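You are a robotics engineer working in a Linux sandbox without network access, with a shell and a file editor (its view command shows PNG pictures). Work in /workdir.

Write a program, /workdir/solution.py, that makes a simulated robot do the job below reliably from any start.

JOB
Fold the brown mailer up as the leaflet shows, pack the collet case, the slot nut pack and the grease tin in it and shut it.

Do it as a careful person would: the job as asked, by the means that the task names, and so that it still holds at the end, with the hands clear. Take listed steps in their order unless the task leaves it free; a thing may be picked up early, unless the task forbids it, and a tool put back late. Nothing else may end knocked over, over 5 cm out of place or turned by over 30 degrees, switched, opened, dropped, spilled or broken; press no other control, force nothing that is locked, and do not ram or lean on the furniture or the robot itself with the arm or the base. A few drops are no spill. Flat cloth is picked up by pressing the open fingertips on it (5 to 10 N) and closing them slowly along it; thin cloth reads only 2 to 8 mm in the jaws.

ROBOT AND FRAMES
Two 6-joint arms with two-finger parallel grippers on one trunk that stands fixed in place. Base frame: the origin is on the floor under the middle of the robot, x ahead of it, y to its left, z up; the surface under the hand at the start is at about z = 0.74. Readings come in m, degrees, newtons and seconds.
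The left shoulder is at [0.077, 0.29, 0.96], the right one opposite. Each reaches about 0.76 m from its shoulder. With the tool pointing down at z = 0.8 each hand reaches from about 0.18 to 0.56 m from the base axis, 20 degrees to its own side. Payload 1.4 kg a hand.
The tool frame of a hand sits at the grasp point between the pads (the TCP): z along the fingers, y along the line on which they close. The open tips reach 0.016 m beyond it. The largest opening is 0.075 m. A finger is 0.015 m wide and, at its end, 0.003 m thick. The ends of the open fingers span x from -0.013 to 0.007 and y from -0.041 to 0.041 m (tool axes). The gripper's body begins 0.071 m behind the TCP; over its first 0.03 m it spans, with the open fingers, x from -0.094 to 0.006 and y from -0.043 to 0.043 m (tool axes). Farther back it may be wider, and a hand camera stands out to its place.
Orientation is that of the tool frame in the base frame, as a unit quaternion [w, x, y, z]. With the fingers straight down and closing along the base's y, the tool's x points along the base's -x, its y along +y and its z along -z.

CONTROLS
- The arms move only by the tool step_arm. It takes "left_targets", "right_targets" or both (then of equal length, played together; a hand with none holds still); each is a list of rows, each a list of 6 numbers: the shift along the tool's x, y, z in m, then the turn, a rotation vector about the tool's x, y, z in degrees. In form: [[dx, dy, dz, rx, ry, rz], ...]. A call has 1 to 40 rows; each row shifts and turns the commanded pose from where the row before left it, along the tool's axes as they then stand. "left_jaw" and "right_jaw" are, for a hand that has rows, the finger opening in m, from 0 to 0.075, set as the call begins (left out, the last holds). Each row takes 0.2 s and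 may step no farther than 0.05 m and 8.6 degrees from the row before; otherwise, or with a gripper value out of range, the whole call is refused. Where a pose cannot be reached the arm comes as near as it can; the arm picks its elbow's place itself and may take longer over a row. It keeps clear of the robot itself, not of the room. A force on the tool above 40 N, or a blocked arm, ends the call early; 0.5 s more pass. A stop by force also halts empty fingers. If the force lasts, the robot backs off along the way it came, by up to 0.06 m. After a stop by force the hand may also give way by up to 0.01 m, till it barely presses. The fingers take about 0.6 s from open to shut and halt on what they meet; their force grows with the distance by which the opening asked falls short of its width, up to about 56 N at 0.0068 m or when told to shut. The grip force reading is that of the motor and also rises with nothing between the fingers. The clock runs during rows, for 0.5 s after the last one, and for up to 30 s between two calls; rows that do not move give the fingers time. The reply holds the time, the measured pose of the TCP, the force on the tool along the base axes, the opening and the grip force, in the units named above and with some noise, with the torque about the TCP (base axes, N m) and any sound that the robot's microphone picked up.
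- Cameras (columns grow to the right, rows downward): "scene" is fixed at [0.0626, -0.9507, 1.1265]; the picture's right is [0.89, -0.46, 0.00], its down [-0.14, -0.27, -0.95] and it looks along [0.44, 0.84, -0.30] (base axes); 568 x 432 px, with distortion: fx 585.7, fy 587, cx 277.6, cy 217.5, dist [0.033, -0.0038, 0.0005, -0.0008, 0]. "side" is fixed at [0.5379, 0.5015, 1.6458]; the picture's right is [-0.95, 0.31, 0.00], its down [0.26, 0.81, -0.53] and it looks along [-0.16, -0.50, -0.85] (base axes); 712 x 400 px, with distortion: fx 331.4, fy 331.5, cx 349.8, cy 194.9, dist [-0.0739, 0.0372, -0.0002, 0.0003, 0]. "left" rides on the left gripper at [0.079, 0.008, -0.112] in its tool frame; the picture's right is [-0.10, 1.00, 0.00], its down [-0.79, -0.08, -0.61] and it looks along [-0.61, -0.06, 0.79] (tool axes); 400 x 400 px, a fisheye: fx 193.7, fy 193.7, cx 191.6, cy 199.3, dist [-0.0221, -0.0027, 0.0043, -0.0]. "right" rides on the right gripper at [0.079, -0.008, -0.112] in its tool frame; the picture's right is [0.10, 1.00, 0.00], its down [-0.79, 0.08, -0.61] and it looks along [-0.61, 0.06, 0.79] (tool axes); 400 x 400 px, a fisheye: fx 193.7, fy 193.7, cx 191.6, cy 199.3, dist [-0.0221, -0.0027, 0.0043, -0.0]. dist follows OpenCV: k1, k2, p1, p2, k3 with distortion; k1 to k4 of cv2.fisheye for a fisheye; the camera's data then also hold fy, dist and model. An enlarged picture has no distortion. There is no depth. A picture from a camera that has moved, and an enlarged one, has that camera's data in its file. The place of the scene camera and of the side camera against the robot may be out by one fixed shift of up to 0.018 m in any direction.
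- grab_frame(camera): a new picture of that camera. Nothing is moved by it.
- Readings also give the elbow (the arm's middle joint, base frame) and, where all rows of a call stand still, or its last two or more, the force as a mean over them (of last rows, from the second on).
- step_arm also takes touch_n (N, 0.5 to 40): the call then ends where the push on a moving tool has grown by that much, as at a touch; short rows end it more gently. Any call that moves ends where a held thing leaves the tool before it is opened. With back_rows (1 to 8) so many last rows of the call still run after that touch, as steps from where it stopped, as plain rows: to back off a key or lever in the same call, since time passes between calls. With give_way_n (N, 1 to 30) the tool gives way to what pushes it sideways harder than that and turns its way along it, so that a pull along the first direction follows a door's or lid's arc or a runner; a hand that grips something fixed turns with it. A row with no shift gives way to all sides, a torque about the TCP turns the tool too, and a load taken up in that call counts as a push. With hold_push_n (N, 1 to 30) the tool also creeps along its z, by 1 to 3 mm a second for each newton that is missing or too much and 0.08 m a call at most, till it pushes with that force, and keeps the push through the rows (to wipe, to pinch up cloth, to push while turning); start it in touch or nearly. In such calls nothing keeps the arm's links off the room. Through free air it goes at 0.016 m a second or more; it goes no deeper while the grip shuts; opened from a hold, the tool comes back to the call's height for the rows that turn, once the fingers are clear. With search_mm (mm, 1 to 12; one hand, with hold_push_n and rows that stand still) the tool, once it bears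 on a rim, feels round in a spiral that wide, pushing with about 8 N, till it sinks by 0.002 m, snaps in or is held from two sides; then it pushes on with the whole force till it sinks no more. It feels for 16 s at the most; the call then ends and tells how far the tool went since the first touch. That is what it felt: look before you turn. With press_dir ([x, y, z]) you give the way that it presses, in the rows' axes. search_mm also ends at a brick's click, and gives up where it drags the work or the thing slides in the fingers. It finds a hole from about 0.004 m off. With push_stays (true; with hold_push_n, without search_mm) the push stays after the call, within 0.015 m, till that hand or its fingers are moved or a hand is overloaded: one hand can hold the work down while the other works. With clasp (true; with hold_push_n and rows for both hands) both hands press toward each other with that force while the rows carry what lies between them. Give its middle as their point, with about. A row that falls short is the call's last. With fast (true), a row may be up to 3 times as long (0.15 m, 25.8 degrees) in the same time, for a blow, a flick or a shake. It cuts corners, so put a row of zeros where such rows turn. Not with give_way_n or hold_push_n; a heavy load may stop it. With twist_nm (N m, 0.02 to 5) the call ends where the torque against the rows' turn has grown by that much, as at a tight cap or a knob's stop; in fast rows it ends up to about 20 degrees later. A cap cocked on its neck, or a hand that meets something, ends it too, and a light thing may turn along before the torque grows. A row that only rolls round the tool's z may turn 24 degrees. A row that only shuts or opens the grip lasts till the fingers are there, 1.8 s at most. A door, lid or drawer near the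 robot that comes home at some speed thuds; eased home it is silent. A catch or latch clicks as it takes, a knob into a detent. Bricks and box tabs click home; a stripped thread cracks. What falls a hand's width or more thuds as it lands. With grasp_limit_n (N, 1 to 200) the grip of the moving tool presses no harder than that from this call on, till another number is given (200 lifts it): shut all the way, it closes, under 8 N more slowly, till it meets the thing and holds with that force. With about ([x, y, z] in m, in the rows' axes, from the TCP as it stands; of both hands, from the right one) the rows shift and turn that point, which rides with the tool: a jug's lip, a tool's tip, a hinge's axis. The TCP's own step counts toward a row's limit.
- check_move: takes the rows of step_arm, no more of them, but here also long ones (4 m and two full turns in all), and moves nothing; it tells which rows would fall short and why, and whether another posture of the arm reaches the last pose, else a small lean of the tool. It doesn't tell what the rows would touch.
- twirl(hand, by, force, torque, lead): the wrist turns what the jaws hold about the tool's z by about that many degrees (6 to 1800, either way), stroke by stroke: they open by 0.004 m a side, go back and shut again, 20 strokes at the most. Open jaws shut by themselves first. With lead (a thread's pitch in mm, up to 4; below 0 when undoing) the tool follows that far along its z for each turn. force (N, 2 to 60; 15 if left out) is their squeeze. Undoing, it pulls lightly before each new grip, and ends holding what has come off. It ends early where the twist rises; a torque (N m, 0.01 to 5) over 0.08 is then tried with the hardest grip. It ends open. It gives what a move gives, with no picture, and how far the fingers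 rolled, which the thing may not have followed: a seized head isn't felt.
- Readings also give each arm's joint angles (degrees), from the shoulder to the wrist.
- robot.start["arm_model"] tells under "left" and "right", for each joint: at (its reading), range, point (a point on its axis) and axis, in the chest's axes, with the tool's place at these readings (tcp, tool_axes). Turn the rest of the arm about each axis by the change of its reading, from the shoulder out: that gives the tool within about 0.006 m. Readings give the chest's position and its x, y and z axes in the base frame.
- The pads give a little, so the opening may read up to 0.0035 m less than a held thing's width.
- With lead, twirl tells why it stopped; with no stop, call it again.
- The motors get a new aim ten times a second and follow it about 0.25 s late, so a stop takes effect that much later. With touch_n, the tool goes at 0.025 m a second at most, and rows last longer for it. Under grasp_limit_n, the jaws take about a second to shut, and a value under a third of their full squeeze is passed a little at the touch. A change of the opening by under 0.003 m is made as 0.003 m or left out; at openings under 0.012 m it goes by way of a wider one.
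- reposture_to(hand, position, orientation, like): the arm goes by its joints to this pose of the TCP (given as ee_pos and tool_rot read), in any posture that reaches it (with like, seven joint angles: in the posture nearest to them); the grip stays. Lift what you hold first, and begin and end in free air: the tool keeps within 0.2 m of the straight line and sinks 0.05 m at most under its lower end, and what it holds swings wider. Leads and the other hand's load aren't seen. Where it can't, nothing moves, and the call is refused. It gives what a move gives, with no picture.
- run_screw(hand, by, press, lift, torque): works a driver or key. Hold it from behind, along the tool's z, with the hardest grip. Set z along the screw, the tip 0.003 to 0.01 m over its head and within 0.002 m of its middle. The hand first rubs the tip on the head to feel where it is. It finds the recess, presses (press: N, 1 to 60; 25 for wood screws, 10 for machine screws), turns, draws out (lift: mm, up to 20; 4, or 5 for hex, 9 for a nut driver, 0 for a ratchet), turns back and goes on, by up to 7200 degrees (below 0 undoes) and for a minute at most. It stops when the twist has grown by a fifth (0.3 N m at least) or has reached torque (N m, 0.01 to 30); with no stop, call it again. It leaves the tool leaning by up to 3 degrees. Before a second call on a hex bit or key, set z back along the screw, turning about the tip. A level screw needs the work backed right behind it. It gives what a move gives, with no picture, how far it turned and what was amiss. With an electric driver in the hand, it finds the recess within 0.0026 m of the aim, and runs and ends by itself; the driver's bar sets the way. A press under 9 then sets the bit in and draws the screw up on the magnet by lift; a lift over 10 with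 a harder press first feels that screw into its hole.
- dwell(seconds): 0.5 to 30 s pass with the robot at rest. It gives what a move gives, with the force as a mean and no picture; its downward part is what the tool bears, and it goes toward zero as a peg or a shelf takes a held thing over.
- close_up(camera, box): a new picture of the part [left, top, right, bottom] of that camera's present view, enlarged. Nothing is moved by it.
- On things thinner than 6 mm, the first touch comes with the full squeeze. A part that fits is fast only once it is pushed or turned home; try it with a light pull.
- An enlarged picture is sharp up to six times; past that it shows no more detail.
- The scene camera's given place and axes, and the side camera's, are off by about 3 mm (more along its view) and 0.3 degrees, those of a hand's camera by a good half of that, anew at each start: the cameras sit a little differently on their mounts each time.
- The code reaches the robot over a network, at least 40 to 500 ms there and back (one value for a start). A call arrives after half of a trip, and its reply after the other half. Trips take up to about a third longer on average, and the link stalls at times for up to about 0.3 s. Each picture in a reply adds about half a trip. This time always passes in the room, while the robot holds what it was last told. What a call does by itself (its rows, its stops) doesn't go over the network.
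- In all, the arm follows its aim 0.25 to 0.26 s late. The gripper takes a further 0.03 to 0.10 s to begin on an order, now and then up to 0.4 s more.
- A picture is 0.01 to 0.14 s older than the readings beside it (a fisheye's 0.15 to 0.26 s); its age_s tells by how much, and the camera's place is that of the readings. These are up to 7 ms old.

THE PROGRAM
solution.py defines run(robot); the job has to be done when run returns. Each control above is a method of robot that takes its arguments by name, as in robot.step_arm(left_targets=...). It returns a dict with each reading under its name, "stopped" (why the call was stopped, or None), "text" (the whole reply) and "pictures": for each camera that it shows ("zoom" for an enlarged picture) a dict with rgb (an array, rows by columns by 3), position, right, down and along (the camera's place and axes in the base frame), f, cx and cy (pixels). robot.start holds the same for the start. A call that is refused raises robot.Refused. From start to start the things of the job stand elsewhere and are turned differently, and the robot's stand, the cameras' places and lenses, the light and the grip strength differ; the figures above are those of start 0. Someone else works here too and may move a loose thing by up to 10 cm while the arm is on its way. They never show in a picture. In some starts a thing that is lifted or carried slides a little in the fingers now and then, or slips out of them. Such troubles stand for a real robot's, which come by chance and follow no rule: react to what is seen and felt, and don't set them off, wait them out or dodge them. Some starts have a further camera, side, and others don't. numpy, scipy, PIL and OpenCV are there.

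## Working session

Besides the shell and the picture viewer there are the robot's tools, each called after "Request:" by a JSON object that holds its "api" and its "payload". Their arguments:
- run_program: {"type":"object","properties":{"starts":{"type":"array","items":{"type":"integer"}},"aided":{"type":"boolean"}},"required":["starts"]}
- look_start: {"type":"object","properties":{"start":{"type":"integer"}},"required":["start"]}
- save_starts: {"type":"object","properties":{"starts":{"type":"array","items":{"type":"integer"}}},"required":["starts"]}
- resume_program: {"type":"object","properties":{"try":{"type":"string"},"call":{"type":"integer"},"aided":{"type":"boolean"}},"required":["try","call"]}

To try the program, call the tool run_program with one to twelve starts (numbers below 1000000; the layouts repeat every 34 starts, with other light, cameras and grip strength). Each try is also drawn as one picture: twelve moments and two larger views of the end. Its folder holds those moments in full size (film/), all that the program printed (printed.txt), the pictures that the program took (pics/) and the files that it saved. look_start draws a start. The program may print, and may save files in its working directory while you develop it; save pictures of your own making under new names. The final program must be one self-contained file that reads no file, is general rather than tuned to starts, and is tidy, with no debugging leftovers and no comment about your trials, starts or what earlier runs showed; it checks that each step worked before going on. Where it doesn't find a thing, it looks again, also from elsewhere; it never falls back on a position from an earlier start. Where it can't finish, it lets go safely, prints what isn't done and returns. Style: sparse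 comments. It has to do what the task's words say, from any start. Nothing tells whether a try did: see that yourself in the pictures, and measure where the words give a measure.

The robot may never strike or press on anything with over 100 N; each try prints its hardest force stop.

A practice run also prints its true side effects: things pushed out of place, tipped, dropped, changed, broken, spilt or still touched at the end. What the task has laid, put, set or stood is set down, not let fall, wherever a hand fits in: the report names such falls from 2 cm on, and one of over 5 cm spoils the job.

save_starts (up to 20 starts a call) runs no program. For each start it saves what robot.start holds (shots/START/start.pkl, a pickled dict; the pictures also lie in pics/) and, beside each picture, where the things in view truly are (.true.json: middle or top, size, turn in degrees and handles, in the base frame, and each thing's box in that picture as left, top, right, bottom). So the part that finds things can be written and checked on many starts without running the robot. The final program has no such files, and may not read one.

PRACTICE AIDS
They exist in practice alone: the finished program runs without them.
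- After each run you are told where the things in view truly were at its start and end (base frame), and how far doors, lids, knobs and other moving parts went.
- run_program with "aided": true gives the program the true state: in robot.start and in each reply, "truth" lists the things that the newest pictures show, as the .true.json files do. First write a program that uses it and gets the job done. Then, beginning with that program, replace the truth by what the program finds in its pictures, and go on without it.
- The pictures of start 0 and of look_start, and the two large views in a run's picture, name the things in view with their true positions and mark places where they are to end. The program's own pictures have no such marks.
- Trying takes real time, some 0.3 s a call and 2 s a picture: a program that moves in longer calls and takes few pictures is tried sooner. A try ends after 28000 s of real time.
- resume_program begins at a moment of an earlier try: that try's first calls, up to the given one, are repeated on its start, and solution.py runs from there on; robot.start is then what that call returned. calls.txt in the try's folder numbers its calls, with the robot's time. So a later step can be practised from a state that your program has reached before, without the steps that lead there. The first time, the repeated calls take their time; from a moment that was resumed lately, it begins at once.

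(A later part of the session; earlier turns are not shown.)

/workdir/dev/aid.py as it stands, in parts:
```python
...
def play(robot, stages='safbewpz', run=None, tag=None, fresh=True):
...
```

```bash
cd /workdir && cat src/h_pack.py src/j_main.py; cat dev/aid.py
```

```text
# ---------------------------------------------------------------- packing
class Packer(Folder):
    def over_berth(self, thing, height, u=None, back=0, push=0):
        R = self.axes @ Ry(thing.tilt) @ askew(180, 0, -90, DIP)
        place = self.centre + self.axes @ (thing.berth[0] if u is None else u, thing.berth[1] - back, height)
        return Pose(place, R, self.grasp(thing, place, 0, DIP).at, -push * UP)

    def inside(self, thing):
        return (abs((thing.place - self.centre) @ self.axes)[:2] < (75, 45)).all()

    def packed(self, thing):
        """Whether its place is in the box and the last views show its colour there."""
        shown = sum(view.overlap(view.colours[thing.colour], [thing.outline(view, *thing.place[:2], thing.yaw)]) for view in self.views)
        tell(self, f'{thing.name} shown {shown}')
        return shown > 40 and self.inside(thing)

    def fetch(self, thing):
        """Bring a thing to just above its berth; returns the hand that has it there, if any."""
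        held = self.pick_up(thing, (DIP,), 45)
        if not held:
            return self.park(thing, self.work_area, self.work_area)
        arm = held[0]
        try:
            self.travel({arm: self.over_berth(thing, 50, -190 * arm.side, 12)})
            self.carry(arm, thing, self.over_berth(thing, 78, -160 * arm.side, 12), self.over_berth(thing, 76, back=12),
                       self.over_berth(thing, 62, back=3), self.over_berth(thing, 40), speed=70)
            return arm
        except Trouble as trouble:
            print(f'carrying the {thing.name}: {trouble}')
        if self.holds(arm, thing):
            self.shift(arm, UP * max(90 - arm.point()[2], 0), speed=60)
            self.rig.move(arm, self.over_berth(thing, 80, -190 * arm.side, 12), speed=60)
            self.put_down(arm, thing, DIP)
        else:
            thing.place = arm.point() * (1, 1, 0)
            self.back_off()
        self.find(thing, arm)

    def stow(self, thing):
        """Set a thing down in its berth; one that should be in the box and does not show there is looked for."""
        if self.inside(thing):
            return self.find(thing)
        rig, arm = self.rig, self.fetch(thing)
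        if arm:
            floor = 3 + thing.size[1] / 2 * abs(sin(thing.tilt))
            with suppress(Trouble):
                rig.settle(arm)
                rig.move(arm, self.over_berth(thing, floor + 10), speed=50, rest=0)
                rig.move(arm, self.over_berth(thing, floor), self.over_berth(thing, floor, push=3), speed=25)
            tell(self, 'down', arm, self.over_berth(thing, 0).at * [1, arm.side, 1])
            thing.place, thing.yaw = self.over_berth(thing, 0).place, self.state[2] + 90
            rig.move(arm, self.over_berth(thing, floor), jaw=thing.size[1] + 6, rest=3)
            rig.move(arm, self.over_berth(thing, 40), self.over_berth(thing, 70, back=8), speed=60, rest=0)
            rig.move(arm, self.over_berth(thing, 90, -190 * arm.side, 20))

    def pack(self):
        for thing in self.things:
            self.attempt(f'packing the {thing.name}', lambda: self.stow(thing), None, lambda: self.packed(thing), 7, needed=False)
            if not self.inside(thing):
                raise Trouble(f'the {thing.name} is not in the mailer')
            tell(self, str(where(self)))


def run(robot):
    job = Closer(robot)
    steps = {'finding the mailer': job.survey, 'bringing it into place': job.arrange, 'raising the front wall': job.fold_front,
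             'raising the back wall': job.fold_back, 'folding the ears in': job.fold_ears, 'rolling the side walls in': job.fold_sides,
             'packing the things': job.pack, 'shutting the lid': job.shut}
    try:
        for what, step in list(steps.items()):
            step()
            del steps[what]
        print('The mailer is folded, packed and shut.')
    except Trouble as trouble:
        print(f'Stopped: {trouble}. Not done: {", ".join(steps)}.')
    if job.bench:
        with suppress(Trouble):
            job.back_off()
            job.withdraw()


# ---------------------------------------------------------------- practice aids
import pickle, json, time
np.set_printoptions(precision=1, suppress=True, linewidth=200)
SHORT = {'front wall': 'front', 'back wall': 'back', 'lid': 'lid', 'tuck flap': 'tuck'}
for _w, _e in (('left', 'L'), ('right', 'R')):
    SHORT.update({f'{_w} front ear': 'front ear' + _e, f'{_w} back ear': 'back ear' + _e, f'{_w} lid wing': 'wing' + _e,
                  f'{_w} outer wall': 'outer' + _e, f'{_w} wall top': 'top' + _e, f'{_w} inner wall': 'inner' + _e})
def true_state(reading):
    th = {t['name']: t for t in reading.get('truth', [])}; m = th.get('brown mailer')
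    ang = {SHORT[n[13:]]: t['now'] for n, t in th.items() if 'now' in t and n[13:] in SHORT}
    if m is None: return None, None, ang, th
    c = A(m['centre']) * 1000 - TABLE; yaw = m['yaw']; fr = panel_frames(ang); num = 0
    for n, t in th.items():
        k = SHORT.get(n[13:])
        if k and 'pivot' in t and k[:3] in ('out', 'top') and (k[0] == 'o' or 'outer' + k[-1] in ang):
            R, s = fr[k]; l = R @ [*PANELS[k][1], 0] + s; d = A(t['pivot']) * 1000 - TABLE - c
            num += complex(d[0], d[1]) * complex(l[0], l[1]).conjugate()
    if abs(num) > 1e4: yaw = yaw + np.clip(wrap(np.degrees(np.angle(num)) - yaw), -.5, .5)
    B = Rz(yaw); loc = lambda n, k: (A(th['brown mailer ' + n][k]) * 1000 - TABLE - A([c[0], c[1], 0])) @ B
    for w, sg in (('back', 1), ('front', -1)):
        for e in ('left', 'right'):
            if w not in ang and f'brown mailer {e} {w} ear' in th:
                a = A(th[f'brown mailer {e} {w} ear']['axis']) @ B * (1 if e == 'left' else -1); ang[w] = np.degrees(np.arctan2(a[2] * sg, a[1]))
    for e in ('left', 'right'):
        if f'brown mailer {e} lid wing' in th:
            a = A(th[f'brown mailer {e} lid wing']['axis']) @ B * (1 if e == 'left' else -1); tot = np.degrees(np.arctan2(a[2], a[1]))
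            if 'back' in ang and 'lid' not in ang: ang['lid'] = wrap(tot - ang['back'])
            if 'lid' in ang and 'back' not in ang: ang['back'] = wrap(tot - ang['lid'])
    return c, yaw, dict(sorted(ang.items(), key=lambda i: NAMES.index(i[0]))), th
def tell(job, tag='', arm=None, at=TIP, last={}):
    c, yaw, ang, th = true_state(job.rig.reading); s = ''
    if arm is not None: s = f' at {job.local(arm, A(at, float)).round().astype(int)} F {(-arm.force @ job.axes * [arm.side, 1, 1]).round().astype(int)} w{arm.width:.1f}'
    print(f'[{job.rig.n}] {tag}{s} |', '' if c is None else f'{c[0]:.0f},{c[1]:.0f} y{yaw:.1f} t{th["brown mailer"]["tilt"]}',
          ' '.join(f"{k.replace('front ear', 'fe').replace('back ear', 'be')}={v:.0f}" for k, v in ang.items() if abs(v - last.get(k, 0)) > 1.2)); last.update({k: v for k, v in ang.items() if abs(v - last.get(k, 0)) > 1.2})
def see(job):
    c, yaw, ang, th = true_state(job.rig.reading)
    if c is not None: job.centre, job.axes = A([c[0], c[1], 0]), Rz(yaw)
    job.angles.update(ang)
    for t in job.things:
        if t.name in th: t.place, t.yaw = (A(th[t.name]['centre']) * 1000 - TABLE) * [1, 1, 0], th[t.name]['yaw']
def where(job):
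    c, yaw, ang, th = true_state(job.rig.reading); c, B = (job.centre, job.axes) if c is None else (c * [1, 1, 0], Rz(yaw))
    return {t.name[:4]: ((((A(th[t.name]['centre']) * 1000 - TABLE) - c) @ B).round().astype(int).tolist(), th[t.name]['tilt']) for t in job.things if t.name in th}
_call = Rig.call; NEAR = []; JOB = []
_row = Arm.row
def _watched(self, q, *a):
    if JOB and JOB[0].bench:
        c, r = hull(self.side, q + self.fix[:6], self.jaw); g = JOB[0].bench.room(c) - r; NEAR.append((g.min(), self.name, g.argmin()))
    return _row(self, q, *a)
Arm.row = _watched
def _counted(self, control, **k):
    r = _call(self, control, **k); self.n += 1
    if NEAR:
        g, name, i = min(NEAR); NEAR.clear()
        if g < 6: print(f'  [{self.n}] near {name} sphere {i} {g:.0f}')
    if r.get('stopped'): print(f'  [{self.n}] stopped:', r['stopped'][:110])
    odd = [l for l in r.get('text', '').split('\n') if l.strip() and not l.startswith(('t:', 'left_', 'right_', 'chest', 'left joints allow', 'right joints allow', 'truth', 'stops so far'))]
    if odd and control not in ('close_up', 'grab_frame') and not r.get('stopped'): print(f'  [{self.n}] text:', ' / '.join(odd).replace('out of reach, approached as far as the arm can', 'short')[:200])
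    snd = [l for l in r.get('text', '').split('\n') if re.search('click|sound|thud|hear', l)]
    if snd and r.get('stopped'): print(f'  [{self.n}] SOUND', snd[0][:100])
    self.bad += bool(r.get('stopped') or 'out of reach' in r.get('text', ''))
    if self.bad > 14: raise SystemExit
    return r
Rig.call = _counted; Rig.n = 0; Rig.bad = 0
def snap(job, cam='scene', P=(0, 30, 50), half=170, name=None):
    c = job.cams.get(cam) or job.cams['scene']; cam = cam if cam in job.cams else 'scene'
    d = (job.centre + job.axes @ A(P, float) + TABLE) / 1000 - c['position']; z = d @ c['along']
    x = d @ c['right'] / z * c['f'] + c['cx']; y = d @ c['down'] / z * c['f'] + c['cy']; r = half / 1000 / z * c['f']; H, W = c['rgb'].shape[:2]
    im = job.rig.call('close_up', camera=cam, box=[int(max(0, x - r)), int(max(0, y - r * .75)), int(min(W, x + r)), int(min(H, y + r * .75))])['pictures']['zoom']['rgb']
    job.snaps.append(cv2.putText(cv2.resize(im, (480, 360), interpolation=cv2.INTER_AREA), f'{job.rig.n} {name or ""}', (4, 16), 0, .55, (255, 255, 0), 1))
    S = job.snaps + [job.snaps[0] * 0] * (-len(job.snaps) % 3)
    cv2.imwrite('snaps.png', np.vstack([np.hstack(S[i:i + 3]) for i in range(0, len(S), 3)])[..., ::-1])
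def save(job, tag):
    d = dict(arms=[a.__dict__ for a in job.arms], things=[t.__dict__ for t in job.things], bench=job.bench.__dict__, n=job.rig.n, cams=job.cams,
             rest={k: v for k, v in job.__dict__.items() if k in ('state', 'work_area', 'gauge', 'slips')})
    pickle.dump(d, open(f'state_{tag}.pkl', 'wb')); print(f'== saved {tag} at call {job.rig.n} t={job.rig.reading["t"]:.0f}')
def begin(robot, run=None, tag=None):
    st = robot.start
    if run: robot.start = pickle.load(open('/workdir/shots/9/start.pkl', 'rb'))
    job = Closer(robot); JOB.append(job); job.snaps = []; job.gauge = np.zeros(3); job.cams = {k: v for k, v in st.get('pictures', {}).items() if k in ('scene', 'side')}
    if run:
        d = pickle.load(open(f'/workdir/runs/{run}/state_{tag}.pkl', 'rb')); job.rig.n = d['n']; job.cams = d['cams']; job.rig.reading = robot.start = st
        for o, v in zip([*job.arms, *job.things], d['arms'] + d['things']): o.__dict__.update(v)
        for a, v in zip(job.arms, d['arms']): a.balance = v.get('balance')
        job.bench = Bench.__new__(Bench); job.bench.__dict__.update(d['bench']); job.__dict__.update(d['rest']); job.locate(job.state); job.choose_stations()
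        job.locked = {a for a in job.arms if job.side_angles(a).sum() > 255}
        if 'left_ee_pos' in st:
            for a in job.arms: a.read(st)
    return job
def compare(job, tag='seen'):
    c, yaw, ang, th = true_state(job.rig.reading)
    if c is None: return print(f'[{job.rig.n}] {tag}', job.state[:3], {k: round(v) for k, v in job.angles.items() if abs(v) > 3})
    e = job.state[:3] - (*c[:2], yaw); e[2] = wrap(e[2])
    print(f'[{job.rig.n}] {tag} {job.state[:3]} err {e}', ' '.join(f"{k.replace('front ear', 'fe').replace('back ear', 'be')}={v:.0f}/{job.angles[k]:.0f}" for k, v in ang.items() if abs(v - job.angles[k]) > 3))
def spy(cls, name, after):
    f = getattr(cls, name)
    def g(self, *a, **k):
        r = f(self, *a, **k); after(self, r, *a); return r
    setattr(cls, name, g)
def _found(job, r, t, arm=None):
    th = true_state(job.rig.reading)[3]
    if arm and t.name in th: print(f'[{job.rig.n}] {t.name[:6]} {t.place[:2]} err {t.place[:2] - A(th[t.name]["centre"][:2]) * 1000} {0 if t.round else wrap(2 * (t.yaw - th[t.name]["yaw"])) / 2:.0f}')
spy(Job, 'inspect', lambda job, r, *a: compare(job)); spy(Mover, 'find', _found)
spy(Mover, 'drag', lambda job, r, c, d, p: tell(job, f'drag {c[0][:, :2].round().astype(int).tolist()} {d} {p[0]} -> {p[-1]}'))
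def zoom(job, arm, P, half, size=720):
    c = job.rig.call('grab_frame', camera=arm.name)['pictures'][arm.name]
    d = (job.centre + job.axes @ A(P, float) + TABLE) / 1000 - c['position']; x, y, z = d @ c['right'], d @ c['down'], d @ c['along']
    r = np.hypot(x, y); th = np.arctan2(r, z); u, v = c['cx'] + c['f'] * th * x / r, c['cy'] + c['f'] * th * y / r; h = half / 1000 / np.linalg.norm(d) * c['f']
    im = job.rig.call('close_up', camera=arm.name, box=[int(max(0, u - h)), int(max(0, v - h)), int(min(400, u + h)), int(min(400, v + h))])['pictures']['zoom']
    job.zooms = getattr(job, 'zooms', []) + [cv2.resize(im['rgb'], (size, size))]; cv2.imwrite('zooms.png', np.hstack(job.zooms)[..., ::-1]); return im
STAGES = dict(s='survey', a='arrange', f='fold_front', b='fold_back', e='fold_ears', w='fold_sides', p='pack', z='shut')
def play(robot, stages='safbewpz', run=None, tag=None, fresh=True):
    import traceback
    job = begin(robot, run, tag)
    try:
        if run and fresh:
            for a in job.arms: a.reset(); a.adrift = True
            job.inspect()
        for k in stages:
            getattr(job, STAGES[k])()
            if k == 's': compare(job); job.choose_stations(); print('stations', *(s.goal for s in job.stations))
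            save(job, k)
        if 'z' in stages: job.back_off(); job.withdraw()
    except Exception as e:
        print('FAILED', repr(e), [(f.name, f.lineno) for f in traceback.extract_tb(e.__traceback__)][1:]); tell(job)
    except SystemExit: print('too many stops')
    sys.stdout.flush(); open('log.txt', 'w').write(''.join(LOG)); _print(''.join(LOG[-3:])[-400:])
    return job
import sys, builtins, io
LOG = []; _print = builtins.print
def print(*a, **k):
    b = io.StringIO(); _print(*a, **k, file=b); LOG.append(b.getvalue()); open('log.txt', 'a').write(b.getvalue())
def follow(job, base={}):
    c, yaw, ang, th = true_state(job.rig.reading); now = A([c[0], c[1], yaw]); base.setdefault('d', job.state[:3] - now)
    job.locate(np.r_[now + base['d'], job.state[3:]])
def fine(job, arm, tag):
    ang = true_state(job.rig.reading)[2]; e = END[arm.side]; o, t, i = (ang.get(k + e, np.nan) for k in SIDE)
    u = -93.2 - 53.1 * cos(o) - 6.8 * cos(o + t) - 54.4 * cos(o + t + i); z = 1.5 + 53.1 * sin(o) + 6.8 * sin(o + t) + 54.4 * sin(o + t + i)
    print(f'[{job.rig.n}] {tag} at {job.local(arm).round().astype(int)} Fz{-arm.force[2]:.0f} w{arm.width:.1f} g{job.rig.reading[arm.name + "_gripper_force"]} | {o} {t} {i} tab {u:.2f} {z:.2f} f{ang.get("front", 0):.0f} b{ang.get("back", 0):.0f}')
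def verbose(lo=0, hi=9999, pics=True):
    c0 = Rig.call
    def c(self, control, **k):
        r = c0(self, control, **k)
        if control not in ('grab_frame', 'close_up') and lo <= self.n <= hi:
            print(self.n, control[:4], [len(v) for v in k.values() if isinstance(v, list)], *(f'{a.name[0]} F{a.force.round().astype(int)} p{a.point().round().astype(int)} q{a.q.round().astype(int)}' for a in self.arms if a.name + '_targets' in k or r['stopped']))
        if pics and control == 'step_arm' and (r['stopped'] or 'leant' in r['text']):
            ims = []
            for cam in ('scene', 'side'):
                with suppress(Exception): ims.append(cv2.resize(self.robot.grab_frame(camera=cam)['pictures'][cam]['rgb'], (640, 440)))
            cv2.imwrite(f'stop{self.n}.png', np.hstack(ims)[..., ::-1])
            if lo <= self.n <= hi: raise SystemExit
        return r
    Rig.call = c
```

```bash
cd /workdir && cat src/e_job.py; cat > dev/x1.py <<'E'
def run(robot): play(robot, 'w', '139_start226', 'e')
E
dev/b.sh dev/x1.py
```

```text
# ---------------------------------------------------------------- the job: where things are, and looking at them
# Poses near the mailer are written for the left hand in the mailer's frame and mirrored for the right.
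CORNER = A([6, 0, 16.])
ALONG = A([1, 0, 0.])
MIDDLE = A([0, 45, 0.])
END = {LEFT: 'L', RIGHT: 'R'}
SIGHTS = ((180, 30, -90, 380), (-90, 25, -90, 360), (225, 45, 300, 340), (170, 55, 250, 330), (180, 50, 180, 330),
          (150, 40, 170, 330), (200, 12, 200, 290), (-90, 35, 180, 340), (-20, 20, -90, 280), (200, 25, 320, 300))


def flat(x, y, yaw):
    return np.r_[x, y, yaw, np.zeros(len(CREASES))]


class Job:
    def __init__(self, robot):
        self.rig = Rig(robot)
        self.arms = self.left, self.right = self.rig.arms
        self.views = [View(arm, robot.start['pictures'][arm.name]) for arm in self.arms]
        self.things = [Thing('collet case', 'blue', (64, 42, 20), (49, -3), -10), Thing('slot nut pack', 'white', (56, 38, 22), (-51, -5), 10),
                       Thing('grease tin', 'red', (44, 44, 19), (-2, -12), 0)]
        self.bench, self.stations, self.slips, self.locked = None, (), [], set()
        self.locate(flat(380, 0, -90))

    def locate(self, state):
        self.state, self.centre, self.axes = np.r_[state[:2], wrap(state[2]), state[3:]], A([*state[:2], 0]), Rz(state[2])
        self.angles = dict(zip(CREASES, state[3:]))
        points = rims(state)[0]
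        self.raised = points[points[:, 2] > 10]

    def other(self, arm):
        return self.right if arm is self.left else self.left

    def at(self, arm, place, R, at=TIP, push=NO_FORCE):
        axes, hand = self.axes * [arm.side, 1, 1], A([1, arm.side, 1])
        return Pose(self.centre + axes @ place, axes @ R * hand, at * hand, axes @ push)

    def local(self, arm, at=TIP):
        return (arm.point(at * A([1, arm.side, 1])) - self.centre) @ self.axes * [arm.side, 1, 1]

    def on_panel(self, arm, name, angles, place, R, at=TIP, push=NO_FORCE, upright=False):
        """A pose given in the flat frame of a panel; an upright hand does not turn with the panel."""
        turn, shift = panel_frames(angles)[name]
        return self.at(arm, turn @ place + shift, R if upright else turn @ R, at, turn @ push)

    def shift(self, arm, *steps, **options):
        """Let off any push, then move the hand on by these steps without turning it."""
        p, R = arm.pose(arm.goal)
        places = p + R @ TIP + np.cumsum([(0, 0, 0), *steps], 0) * [arm.side, 1, 1] @ self.axes.T
        if arm.push.any():
            with suppress(Trouble):
                self.rig.move(arm, Pose(places[0], R), rest=0)
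        self.rig.move(arm, *(Pose(place, R) for place in places[1:]), **options)

    def gaps(self, arm, q, jaw=75, floor=-20, things=()):
        """Least distances of the hand from the room, the robot's mounting plate, the floor, raised panels and things."""
        centres, radii = hull(arm.side, q, jaw)
        x, _, z = centres.T
        # The robot keeps its gripper's body well off the plate; its wrist may pass over it.
        plate = np.hypot(np.maximum(x - 150, 0), np.maximum(abs(z - 130) - 35, 0)) + np.r_[11 * [0], -44, 4 * [999]]
        points = np.vstack([self.raised, *(thing.points() for thing in things), UP * 9999])
        loose = np.linalg.norm(centres[:, None] - points, axis=2).min(1)
        return (A([self.bench.room(centres), plate, z - floor, loose]) - radii).min(1)

    def ease(self, arm, pose, **more):
        """How freely the arm takes a pose: its room in mm, or twice its leeway in degrees if that is less."""
        q = inverse(arm.side, *pose.tool())
        q = q - arm.fix[:6]
        return 2 * leeway(q) if leeway(q) < 0 else min(2 * leeway(q), *self.gaps(arm, q + arm.fix[:6], **more))

    def room(self, arm, pose, jaw=75):
        centres, radii = hull(arm.side, inverse(arm.side, *pose.tool()), jaw)
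        return (self.bench.room(centres) - radii).min()

    def rest(self, arm):
        return Pose((300, 330 * arm.side, 205), lean(180, 0, 180))

    def travel(self, goals, jaws=None, rest=1):
        """Swing through free air, by way of higher or nearer poses where the direct way is not free."""
        def lack(arm, *poses):
            joints = [arm.goal + arm.fix[:6], *(inverse(arm.side, *pose.tool()) for pose in poses)]
            gaps = A([self.gaps(arm, q, floor=25) for a, b in zip(joints, joints[1:]) for q in np.linspace(a, b, 11)])
            return max(0, *np.minimum(gaps[[0, -1]].min(0) - 3, 20) - gaps.min(0), *(-leeway(q) - 4 for q in joints[1:-1]))

        for arm, goal in goals.items():
            p, R = arm.pose(arm.goal)
            up, back = (Pose(p + step, R, np.zeros(3)) for step in (UP * 50, UP * 50 - ALONG * 70))
            over, short = (Pose(goal.place + step, goal.R, goal.at) for step in (UP * 50, UP * 50 - ALONG * 70))
            ways = sorted((first + middle + last for middle in ((), (self.rest(arm),)) for last in ((), (over,), (short,))
                           for first in ((), (up,), (back,))), key=len)
            way = next((way for way in ways if not lack(arm, *way, goal)), None)
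            for pose in min(ways, key=lambda way: lack(arm, *way, goal)) if way is None else way:
                self.rig.swing({arm: pose})
        self.rig.swing(goals, jaws, rest)

    def withdraw(self):
        self.travel({arm: self.rest(arm) for arm in self.arms}, {arm: 75 for arm in self.arms})

    def look(self, arm):
        return View(arm, self.rig.call('grab_frame', camera=arm.name)['pictures'][arm.name])

    def sight(self, arm, target, toward, tilt, camera, distance):
        """A pose from which the hand's camera sees the target above its fingers."""
        R = Rz(-90) * [arm.side, 1, 1] @ lean(toward, tilt, camera) * [1, arm.side, 1]
        return Pose(target, R, arm.mount[0] + A([-.39, 0, .92]) * distance)

    def tour(self, arm):
        """Views of the flat mailer from as many postures of one arm as the room allows."""
        target, views = np.clip(self.centre + self.axes @ MIDDLE, (330, -50, 0), (430, 120, 0)), []
        for sight in SIGHTS:
            poses = (self.sight(arm, target + step, *sight) for step in ((0, 0, 0), (-40, 0, 0), (40, 0, 0), (0, 60, 0), (-40, 60, 0), (-80, 30, 0)))
            pose = next((pose for pose in poses if self.ease(arm, pose, floor=40) > 18 and self.room(arm, pose) > 50), None)
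            if pose:
                with suppress(Trouble):
                    self.travel({arm: pose}, rest=2)
                    arm.learn_lag()
                    views.append(self.look(arm))
        self.travel({arm: self.rest(arm)})
        return views

    def look_from_both_sides(self, nearer=0):
        middle, poses = np.clip(self.centre + self.axes @ MIDDLE, (370, -60, 0), (450, 140, 0)), {}
        for arm in self.arms:
            R = askew(90 * arm.side, 30, 180, 8)
            choice = [Pose(middle + (x - nearer, arm.side * 205, 190), R) for x in (25, 0, -25, -50, -75, -100)]
            poses[arm] = max(choice, key=lambda pose: min(self.ease(arm, pose), 20))
        self.travel(poses, {arm: 75 for arm in poses}, rest=2)
        return [self.look(arm) for arm in poses]

    def survey(self):
        """Find the bench and the mailer, and calibrate both arms on the flat mailer."""
        self.bench = Bench(self.views)
        for tries_left in (2, 1, 0):
            self.locate(find_flat_mailer(self.views))
            self.withdraw()
            self.views += self.tour(self.left) + self.tour(self.right) + self.look_from_both_sides()
            state = self.state.copy()
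            good = calibrate(self.views, state)
            tell(self, f'good {[int(view in good) for view in self.views]}')
            # The last look of the left hand agrees only if the mailer has lain still all along.
            if min(sum(view.arm is arm for view in good) for arm in self.arms) > 3 and (self.views[-2] in good or not tries_left):
                self.locate(state)
                self.bench = Bench(self.views)
                return
            for arm in self.arms:
                arm.fix = np.zeros(18)
            self.views = self.look_from_both_sides(40)
        raise Trouble('the flat mailer is not seen well enough to calibrate the arms')

    def inspect(self, changed=None):
        """Look from both sides and fit the mailer; `changed` gives the expected angle and its spread for creases just worked."""
        before, guess, spread = self.state, self.state.copy(), np.r_[8, 8, 4, np.full(len(CREASES), 2.)]
        for name, (angle, doubt) in (changed or {}).items():
            guess[3 + CREASES.index(name)], spread[3 + CREASES.index(name)] = angle, doubt
        self.locate(guess)
        for nearer in (0, 50, 25):
            try:
                self.views = self.look_from_both_sides(nearer)
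            except Trouble as trouble:
                print(f'looking at the mailer: {trouble}')
                self.back_off()
                continue
            for start, doubt in self.hunches(guess, spread):
                state, wrong = fit_mailer(self.views, start, doubt, np.r_[start[:3], before[3:]])
                tell(self, f'fit {wrong:.3f}') if wrong > .008 else 0
                if wrong < .015:
                    return self.locate(state)
        self.locate(before)
        raise Trouble('the mailer does not look as it should')

    def hunches(self, guess, spread):
        """Where to start fitting the mailer, and how freely: as expected first, then ever farther afield."""
        yield guess, spread
        if abs(guess[3:]).max() < 30:
            yield np.r_[find_flat_mailer(self.views)[:3], guess[3:]], np.maximum(spread, 4)
        yield guess, np.r_[48, 48, 24, spread[3:]]
        yield guess, np.r_[24, 24, 12, np.where(spread[3:] > 0, np.maximum(2 * spread[3:], 12), 0)]

    def back_off(self):
        """Let go and draw both hands out of the work."""
        for arm in sorted(self.arms, key=lambda arm: np.linalg.norm(arm.push)):
            arm.goal, arm.push = arm.q, NO_FORCE
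            if arm.point()[2] < 170 or self.gaps(arm, arm.q).min() < 10:
                with suppress(Trouble):
                    self.rig.send({arm: [arm.row(arm.q)] * 4}, {arm: arm.width + 16})
                place, R = arm.point(), arm.pose()[1]
                back, out = -45 * R[:, 2], A([0, 50 * arm.side, 0])
                ways = [[Pose(place + step, R), Pose(place + step + UP * 60, R)] for step in (back, back / 2 + UP * 20, out + UP * 20, out + 30 * ALONG)]
                with suppress(Trouble):
                    self.rig.move(arm, *max(ways, key=lambda way: min(self.ease(arm, way[1]), self.ease(arm, way[0]) + 20, 15)), speed=60)
            arm.adrift = True

    def attempt(self, what, step, expected, done, tries=3, needed=True):
        """Do a step and look at the mailer, again if need be, until the step's result shows."""
        for _ in range(tries):
            if done():
                return
            try:
                step()
            except Trouble as trouble:
                print(f'{what}: {trouble}')
                self.back_off()
            self.inspect(expected)
        if needed and not done():
            raise Trouble(f'{what} failed')
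ok
```

Request:
{"api": "resume_program", "payload": {"try": "139_start226", "call": 205, "aided": true}}

```text
start 226: the program ran to its end; ended at 873 s after 195 calls; force stops 0; side effects: none; picture: runs/147_start226/film.png
truly, at the start (base frame, m): brown mailer middle [0.352, 0.064, 0.741], turned -93.0 degrees; collet case middle [0.297, -0.332, 0.75], turned 36.0 degrees; brown mailer inside top [0.356, 0.064, 0.743], turned -93.0 degrees; slot nut pack middle [0.28, -0.158, 0.751], turned -6.0 degrees; grease tin middle [0.47, 0.343, 0.749], turned 100.0 degrees; brown mailer right inner wall middle [0.344, -0.115, 0.741], turned to 0.0 degrees (shut 90.0, open 0.0); brown mailer right wall top middle [0.345, -0.085, 0.741], turned to 0.0 degrees (shut 90.0, open 0.0); brown mailer right outer wall middle [0.347, -0.056, 0.741], turned to -0.0 degrees (shut 90.0, open 0.0); brown mailer right back ear middle [0.426, -0.053, 0.741], turned to 0.0 degrees (shut 90.0, open 0.0); leaflet middle [0.52, -0.313, 0.873], turned -111.0 degrees; brown mailer right front ear middle [0.268, -0.046, 0.741], turned to -0.0 degrees (shut 90.0, open 0.0); brown mailer left front ear middle [0.278, 0.181, 0.741], turned to -0.0 degrees (shut 90.0, open 0.0); brown mailer right lid wing middle [0.508, -0.044, 0.741], turned to 0.0 degrees (shut 90.0, open 0.0); brown mailer left outer wall middle [0.357, 0.184, 0.741], turned to -0.0 degrees (shut 90.0, open 0.0); brown mailer left wall top middle [0.359, 0.214, 0.741], turned to 0.0 degrees (shut 90.0, open 0.0); brown mailer front wall middle [0.272, 0.068, 0.741], turned to 0.0 degrees (shut 90.0, open 0.0)
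truly, at the end (base frame, m): brown mailer middle [0.37, 0.095, 0.741], turned -92.0 degrees; collet case middle [0.297, -0.332, 0.75], turned 36.0 degrees; brown mailer inside top [0.374, 0.095, 0.743], turned -92.0 degrees; slot nut pack middle [0.262, -0.214, 0.751], turned 70.0 degrees; grease tin middle [0.526, 0.382, 0.749], turned 100.0 degrees; brown mailer right lid wing middle [0.44, -0.009, 0.846], turned to 0.9 degrees (shut 90.0, open 0.0); brown mailer left lid wing middle [0.447, 0.193, 0.846], turned to 4.0 degrees (shut 90.0, open 0.0); brown mailer right wall top middle [0.365, -0.03, 0.787], turned to 45.2 degrees (shut 90.0, open 0.0); brown mailer right inner wall middle [0.366, -0.004, 0.796], turned to 69.4 degrees (shut 90.0, open 0.0); brown mailer tuck flap middle [0.459, 0.092, 0.919], turned to 0.2 degrees (shut 90.0, open 0.0); brown mailer right back ear middle [0.402, -0.001, 0.771], turned to 79.0 degrees (shut 90.0, open 0.0); brown mailer left back ear middle [0.41, 0.188, 0.771], turned to 79.3 degrees (shut 90.0, open 0.0); brown mailer left inner wall middle [0.377, 0.274, 0.742], turned to -0.0 degrees (shut 90.0, open 0.0); brown mailer right outer wall middle [0.366, -0.014, 0.763], turned to 52.2 degrees (shut 90.0, open 0.0); brown mailer left wall top middle [0.376, 0.245, 0.742], turned to 0.5 degrees (shut 90.0, open 0.0); brown mailer lid middle [0.444, 0.092, 0.845], turned to 0.1 degrees (shut 90.0, open 0.0)
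truly, parts that move: brown mailer right inner wall turns from 90 (shut) to 0 (open) degrees: 0 at the start, 0 to 119.7 on the way, 69.4 at the end; brown mailer right wall top turns from 90 (shut) to 0 (open) degrees: 0 at the start, 0 to 80.6 on the way, 45.2 at the end; brown mailer right outer wall turns from 90 (shut) to 0 (open) degrees: -0 at the start, -0 to 90.7 on the way, 52.2 at the end; brown mailer right back ear turns from 90 (shut) to 0 (open) degrees: 0 at the start, 0 to 100.6 on the way, 79 at the end; brown mailer right front ear turns from 90 (shut) to 0 (open) degrees: -0 at the start, -0 to 92.5 on the way, 84.9 at the end; brown mailer left front ear turns from 90 (shut) to 0 (open) degrees: -0 at the start, -0 to 86.8 on the way, 86.5 at the end; brown mailer right lid wing turns from 90 (shut) to 0 (open) degrees: 0 at the start, 0 to 1.2 on the way, 0.9 at the end; brown mailer left outer wall turns from 90 (shut) to 0 (open) degrees: -0 at the start, -0.6 to 3 on the way, -0 at the end
a side wall has sprung open
FAILED Trouble('the side walls do not stay locked') [('fold_sides', 1738)]
[400]  | 370,95 y-92.3 t0
```

```bash
cd /workdir && cut -c1-200 runs/147_start226/log.txt | head -150
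```

```text
[212] seen [367.3 107.1 -84.3] err [-3.7  7.1  0.2] feR=85/79 beR=79/84
[216] span -6 z -2.1 -0.5 | 370,110 y-84.7 t0 front=84 back=78 feL=87 beL=80 feR=85 beR=79
[218] drag [[-204, 0], [204, 0]] [3, 3] [367.3 107.1 -84.3] -> [368.  103.6 -90. ] | 372,98 y-90.8 t0 
[221] seen [367.7 104.  -90.4] err [-4.3  6.   0.4] beR=79/84
[225] straddle at [-98   1   3] F [ 0 -1 -9] w43.7 | 372,98 y-90.7 t0 wingL=4
[229] prised 24 r51/54 at [-197   -1   21] F [7 0 0] w52.6 | 372,98 y-90.8 t0 outerR=4 topR=8 innerR=8
[230] prised 58 r48/54 at [-175   -2   41] F [4 1 0] w52.3 | 372,98 y-90.8 t0 outerR=3 topR=37 innerR=18
[231] let go | 372,98 y-90.8 t0 outerR=-0 topR=14 innerR=5
[235] under at [-191   -3    4] F [ 0  0 -1] w32.0 | 372,98 y-90.8 t0 
[236] scooped | 372,98 y-90.8 t0 outerR=16
[242] (90, 20, 10, 20, 36, 22, 1.5, 31, 0) at [-75  -3  90] F [ 1  0 -1] w21.8 | 372,98 y-90.9 t0 back=76 feR=89 beR=89 outerR=90 topR=26 innerR=11
[243] (90, 38, 17, 8, 38, 20, 3, 24, 0) at [-68  -4  77] F [ 4  1 -3] w18.8 | 372,98 y-90.9 t0 feR=92 beR=93 outerR=91 topR=40 innerR=17
[244] (90, 66, 17, -6, 36, 20, 4.5, 25, 1.4) at [-60  -4  61] F [ 4 -1 -2] w18.7 | 372,98 y-90.9 t0 beR=98 topR=64 innerR=25
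[245] (90, 88, 10, -6, 32, 20, 12, 26, 2) at [-61  -5  55] F [  0   0 -12] w19.0 | 372,98 y-90.9 t0 back=78 feR=90 beR=100 topR=73
[246] (90, 80, 22, -6, 34, 20, 3, 26, 2.5) at [-60  -4  57] F [ 1 -1 -3] w19.0 | 372,98 y-90.9 t0 innerR=22
[247] (90, 80, 24, -6, 36, 40, 3, 26, 2.5) at [-48  -3  57] F [-1 -2 -3] w39.8 | 372,98 y-90.9 t0 
[248] (90, 80, 28, 0, 38, 60, 3, 28, 2) at [-45  -4  54] F [-1  0 -2] w59.9 | 372,98 y-90.9 t0 feR=89 beR=92 outerR=87 topR=76 innerR=26
[249] (90, 86, 42, 0, 38, 60, 3.5, 34, 1.5) at [-53  -4  36] F [ 0 -1 -3] w60.0 | 372,98 y-90.9 t0 beR=89 topR=70 innerR=56
[250] (90, 88, 58, 0, 36, 56, 3, 42, 1) at [-59  -4  22] F [ 0  2 -2] w56.2 | 372,98 y-90.9 t0 topR=67 innerR=78
[254] wring -16 at [-90   0  19] F [ -1   1 -17] w15.7 | 372,98 y-90.9 t0 back=80 outerR=89 innerR=103
[255] wring -8 at [-92   0  18] F [ -2   0 -15] w10.6 | 372,98 y-90.9 t0 topR=70 innerR=108
[256] wring -3 at [-92   0  17] F [  0   1 -15] w8.8 | 372,98 y-90.9 t0 beR=90 innerR=110
[257] wring 2 at [-91  -1  17] F [  3   0 -15] w8.6 | 372,98 y-90.9 t0 back=82 feR=90 outerR=90
[258] wring 7 at [-91  -1  17] F [  8   4 -16] w9.8 | 372,98 y-90.9 t0 topR=74 innerR=106
[259] wring 11 at [-91  -1  17] F [ 10   5 -14] w12.2 | 372,98 y-90.9 t0 topR=78 innerR=102
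[264] wring -8 at [-91   1  20] F [ -6  -5 -11] w11.2 | 371,97 y-91.0 t0 topR=70 innerR=108
[265] wring -3 at [-91   1  19] F [ -1   0 -13] w8.6 | 371,97 y-91.0 t0 innerR=110
[266] wring 2 at [-91   2  19] F [  4   1 -15] w8.6 | 371,97 y-91.0 t0 topR=72 innerR=108
[267] wring 7 at [-91   2  19] F [ 10   6 -16] w10.0 | 371,97 y-91.0 t0 topR=76 innerR=104
  [268] text: heard: click, click
[268] wring 11 at [-92   2  19] F [  9   4 -16] w12.1 | 371,97 y-91.0 t0 topR=80 innerR=100
[274] out | 371,97 y-91.0 t0 back=78 feR=85 beR=79 outerR=52 topR=45 innerR=64
[281] seen [367.9 104.2 -90.8] err [-3.1  7.2  0. ] beR=79/90 outerR=52/86 topR=45/81 innerR=64/99
a side wall has sprung open
[285] straddle at [-98   1   3] F [  0   0 -11] w43.7 | 371,97 y-91.2 t0 
[287] caught | 371,97 y-90.9 t0 back=76 beR=84 outerR=72
[288] caught | 371,97 y-91.0 t0 feR=88 beR=87 outerR=82 topR=43 innerR=75
[289] caught | 371,97 y-91.0 t0 feR=89 beR=89 outerR=88 topR=55 innerR=82
[293] wring -16 at [-90   1  20] F [ -1   0 -15] w16.1 | 371,97 y-91.0 t0 back=78 outerR=90 innerR=113
[294] wring -8 at [-92   2  19] F [ -3  -1 -14] w10.6 | 371,97 y-91.0 t0 back=80 topR=60 innerR=118
[295] wring -3 at [-92   1  19] F [ -1   0 -13] w8.6 | 371,97 y-91.0 t0 beR=90
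[296] wring 2 at [-91   1  19] F [  3   1 -14] w8.6 | 371,97 y-91.0 t0 topR=62
[297] wring 7 at [-92   1  18] F [  6   3 -15] w10.0 | 371,97 y-91.0 t0 back=81 topR=65 innerR=115
[298] wring 11 at [-92   1  18] F [ 11   5 -14] w12.4 | 371,97 y-91.2 t0 topR=67 innerR=113
[303] wring -8 at [-92   0  19] F [ -6  -4 -11] w10.9 | 371,96 y-91.4 t0 innerR=111
[304] wring -3 at [-92   0  18] F [  0   0 -15] w8.6 | 371,96 y-91.4 t0 topR=72 innerR=108
[305] wring 2 at [-92   0  18] F [  5   3 -16] w8.6 | 371,96 y-91.4 t0 topR=74 innerR=107
[306] wring 7 at [-92   0  18] F [  9   4 -15] w10.1 | 371,96 y-91.4 t0 topR=78 innerR=103
  [307] text: heard: click, click
[307] wring 11 at [-93   0  18] F [  9   4 -15] w12.2 | 371,96 y-91.4 t0 topR=80 innerR=100
[313] out | 371,97 y-91.4 t0 back=78 feR=85 beR=79 outerR=52 topR=45 innerR=70
[320] seen [367.8 103.7 -91.1] err [-3.2  6.7  0.2] beR=79/90 outerR=52/89 topR=45/81 innerR=70/99
a side wall has sprung open
[324] straddle at [-97   1   3] F [ 0 -1 -9] w43.7 | 371,97 y-91.5 t0 
[327] caught | 371,97 y-91.4 t0 back=76 beR=84 outerR=72
[328] caught | 371,97 y-91.4 t0 feR=88 beR=87 outerR=81 topR=39 innerR=79
[329] caught | 371,97 y-91.4 t0 back=77 beR=89 outerR=87 topR=49 innerR=87
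[333] wring -16 at [-91   1  19] F [ -1   0 -15] w16.0 | 371,96 y-91.5 t0 back=79 feR=89 outerR=89 topR=57 innerR=112
[334] wring -8 at [-92   1  18] F [ -3  -2 -14] w10.8 | 371,96 y-91.5 t0 back=80 topR=61 innerR=116
[335] wring -3 at [-92   1  18] F [  0   0 -13] w8.5 | 371,96 y-91.5 t0 beR=90 topR=63
[336] wring 2 at [-92   1  18] F [  5   0 -15] w8.5 | 371,96 y-91.5 t0 
[337] wring 7 at [-92   1  18] F [  9   4 -15] w9.8 | 371,96 y-91.5 t0 topR=66 innerR=113
[338] wring 11 at [-93   1  17] F [ 10   5 -15] w12.2 | 371,96 y-91.6 t0 back=82 topR=70 innerR=110
[343] wring -8 at [-92   1  19] F [ -7  -6 -12] w11.0 | 370,96 y-91.9 t0 topR=68
[344] wring -3 at [-92   1  19] F [  0   0 -14] w8.8 | 370,96 y-91.9 t0 topR=74 innerR=106
[345] wring 2 at [-92   1  18] F [  4   1 -15] w8.6 | 370,96 y-91.9 t0 topR=75 innerR=105
[346] wring 7 at [-92   1  19] F [  9   4 -15] w10.2 | 370,96 y-91.9 t0 topR=79 innerR=101
  [347] text: heard: click, click
[347] wring 11 at [-93   1  18] F [ 10   3 -17] w12.4 | 370,96 y-91.9 t0 topR=80
[353] out | 370,96 y-91.9 t0 back=78 feR=85 beR=79 outerR=52 topR=45 innerR=70
[360] seen [366.8 103.  -91.7] err [-3.2  7.   0.2] beL=79/83 beR=79/90 outerR=52/85 topR=45/81 innerR=70/99
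a side wall has sprung open
[364] straddle at [-97   2   3] F [  0   1 -11] w43.7 | 370,96 y-91.9 t0 
[367] caught | 370,96 y-91.8 t0 back=76 beR=84 outerR=72
[368] caught | 370,96 y-91.9 t0 feR=88 beR=87 outerR=81 topR=38 innerR=80
[369] caught | 370,96 y-91.9 t0 back=78 feR=89 beR=89 outerR=87 topR=49 innerR=90
[373] wring -16 at [-91   2  20] F [ -2   0 -14] w15.5 | 370,96 y-91.9 t0 outerR=89 topR=59 innerR=111
[374] wring -8 at [-92   3  19] F [ -4  -1 -15] w10.3 | 370,96 y-91.9 t0 back=80 topR=63 innerR=116
[375] wring -3 at [-92   2  19] F [  1   0 -14] w8.6 | 370,96 y-91.9 t0 
[376] wring 2 at [-92   1  19] F [  4   1 -15] w8.6 | 370,96 y-91.9 t0 beR=90 topR=65
[377] wring 7 at [-92   1  19] F [  8   4 -16] w10.3 | 370,96 y-91.9 t0 topR=68 innerR=112
[378] wring 11 at [-92   1  18] F [ 11   4 -14] w12.4 | 370,96 y-91.9 t0 back=82 topR=70 innerR=110
[383] wring -8 at [-92   1  20] F [ -6  -5 -12] w10.9 | 370,95 y-92.4 t0 topR=68 innerR=111
[384] wring -3 at [-93   1  19] F [  0   0 -15] w8.8 | 370,95 y-92.4 t0 topR=73 innerR=107
[385] wring 2 at [-93   1  19] F [  4   2 -15] w8.6 | 370,95 y-92.4 t0 topR=74 innerR=106
[386] wring 7 at [-92   1  19] F [  9   3 -15] w10.1 | 370,95 y-92.4 t0 topR=78 innerR=102
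  [387] text: heard: click, click
[387] wring 11 at [-93   1  19] F [ 10   4 -16] w12.4 | 370,95 y-92.4 t0 topR=81 innerR=100
[393] out | 370,95 y-92.4 t0 back=79 feR=85 beR=79 outerR=52 topR=45 innerR=69
[400] seen [366.5 102.2 -92. ] err [-3.5  7.2  0.3] beL=79/83 beR=79/90 outerR=52/82 topR=45/81 innerR=69/99
a side wall has sprung open
FAILED Trouble('the side walls do not stay locked') [('fold_sides', 1738)]
[400]  | 370,95 y-92.3 t0 
```

```bash
cd /workdir && for r in 142_start226 143_start226 144_start226 146_start212; do echo == $r; grep -E "^\[[0-9]+\] (\(90|out|seen|wring 11|wring 7)|click|sprung" runs/$r/log.txt | cut -c1-170 | awk '/\(90, 20/{f=1} f' | head -22; done
```

```text
== 142_start226
[243] (90, 20, 10, 20, 36, 20, 1.5, 28, 0) at [-77  -3  88] F [ 1  0 -1] w19.9 | 373,98 y-90.9 t0 feR=89 beR=89 outerR=89
[244] (90, 38, 17, 8, 38, 20, 3, 24, 0) at [-69  -3  77] F [ 2  0 -2] w19.8 | 373,98 y-90.9 t0 feR=92 beR=94 outerR=91 topR=42 innerR=15
[245] (90, 66, 17, -6, 38, 20, 4.5, 25, 1.4) at [-61  -4  61] F [ 2 -1 -4] w19.7 | 373,98 y-90.9 t0 beR=98 topR=63 innerR=26
[246] (90, 84, 12, -6, 38, 20, 10, 26, 2) at [-61  -5  56] F [ 2  1 -9] w19.9 | 373,98 y-90.9 t0 beR=100 topR=69 innerR=28
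[247] (90, 92, 6, -6, 38, 20, 17, 26, 3) at [-61  -6  54] F [  0   0 -18] w20.0 | 373,98 y-90.9 t0 back=78 feR=94 beR=101 topR=73 innerR=24
[248] (90, 80, 22, -6, 38, 20, 3, 26, 1.8) at [-61  -3  57] F [ 3  2 -7] w20.0 | 373,98 y-90.9 t0 
[249] (90, 80, 24, -6, 38, 40, 3, 26, 1.8) at [-52  -3  56] F [-2  0 -3] w40.0 | 373,98 y-90.9 t0 feR=89 beR=97 outerR=89 topR=74
[250] (90, 80, 28, 0, 38, 60, 3, 28, 1.8) at [-48  -2  53] F [-1 -1 -1] w60.0 | 373,98 y-90.9 t0 beR=94 outerR=88 innerR=27
[251] (90, 86, 42, 0, 38, 60, 3.5, 34, 1.5) at [-55  -4  37] F [-2 -2 -3] w60.1 | 373,98 y-90.9 t0 beR=89 topR=70 innerR=56
[252] (90, 88, 58, 0, 36, 56, 3, 42, 1) at [-59  -4  21] F [ 1  1 -3] w56.2 | 373,98 y-90.9 t0 topR=67 innerR=78
[260] wring 7 at [-91  -1  16] F [  8   3 -13] w9.7 | 373,98 y-90.9 t0 topR=74 innerR=106
[261] wring 11 at [-92  -1  16] F [ 10   5 -14] w12.4 | 372,98 y-91.0 t0 topR=78 innerR=103
[269] wring 7 at [-91   1  19] F [  7   3 -16] w10.1 | 372,98 y-91.0 t0 topR=76 innerR=104
  [270] text: heard: click, click
[270] wring 11 at [-92   1  18] F [  9   4 -16] w12.1 | 372,98 y-91.0 t0 topR=80 innerR=101
== 143_start226
== 144_start226
== 146_start212
```

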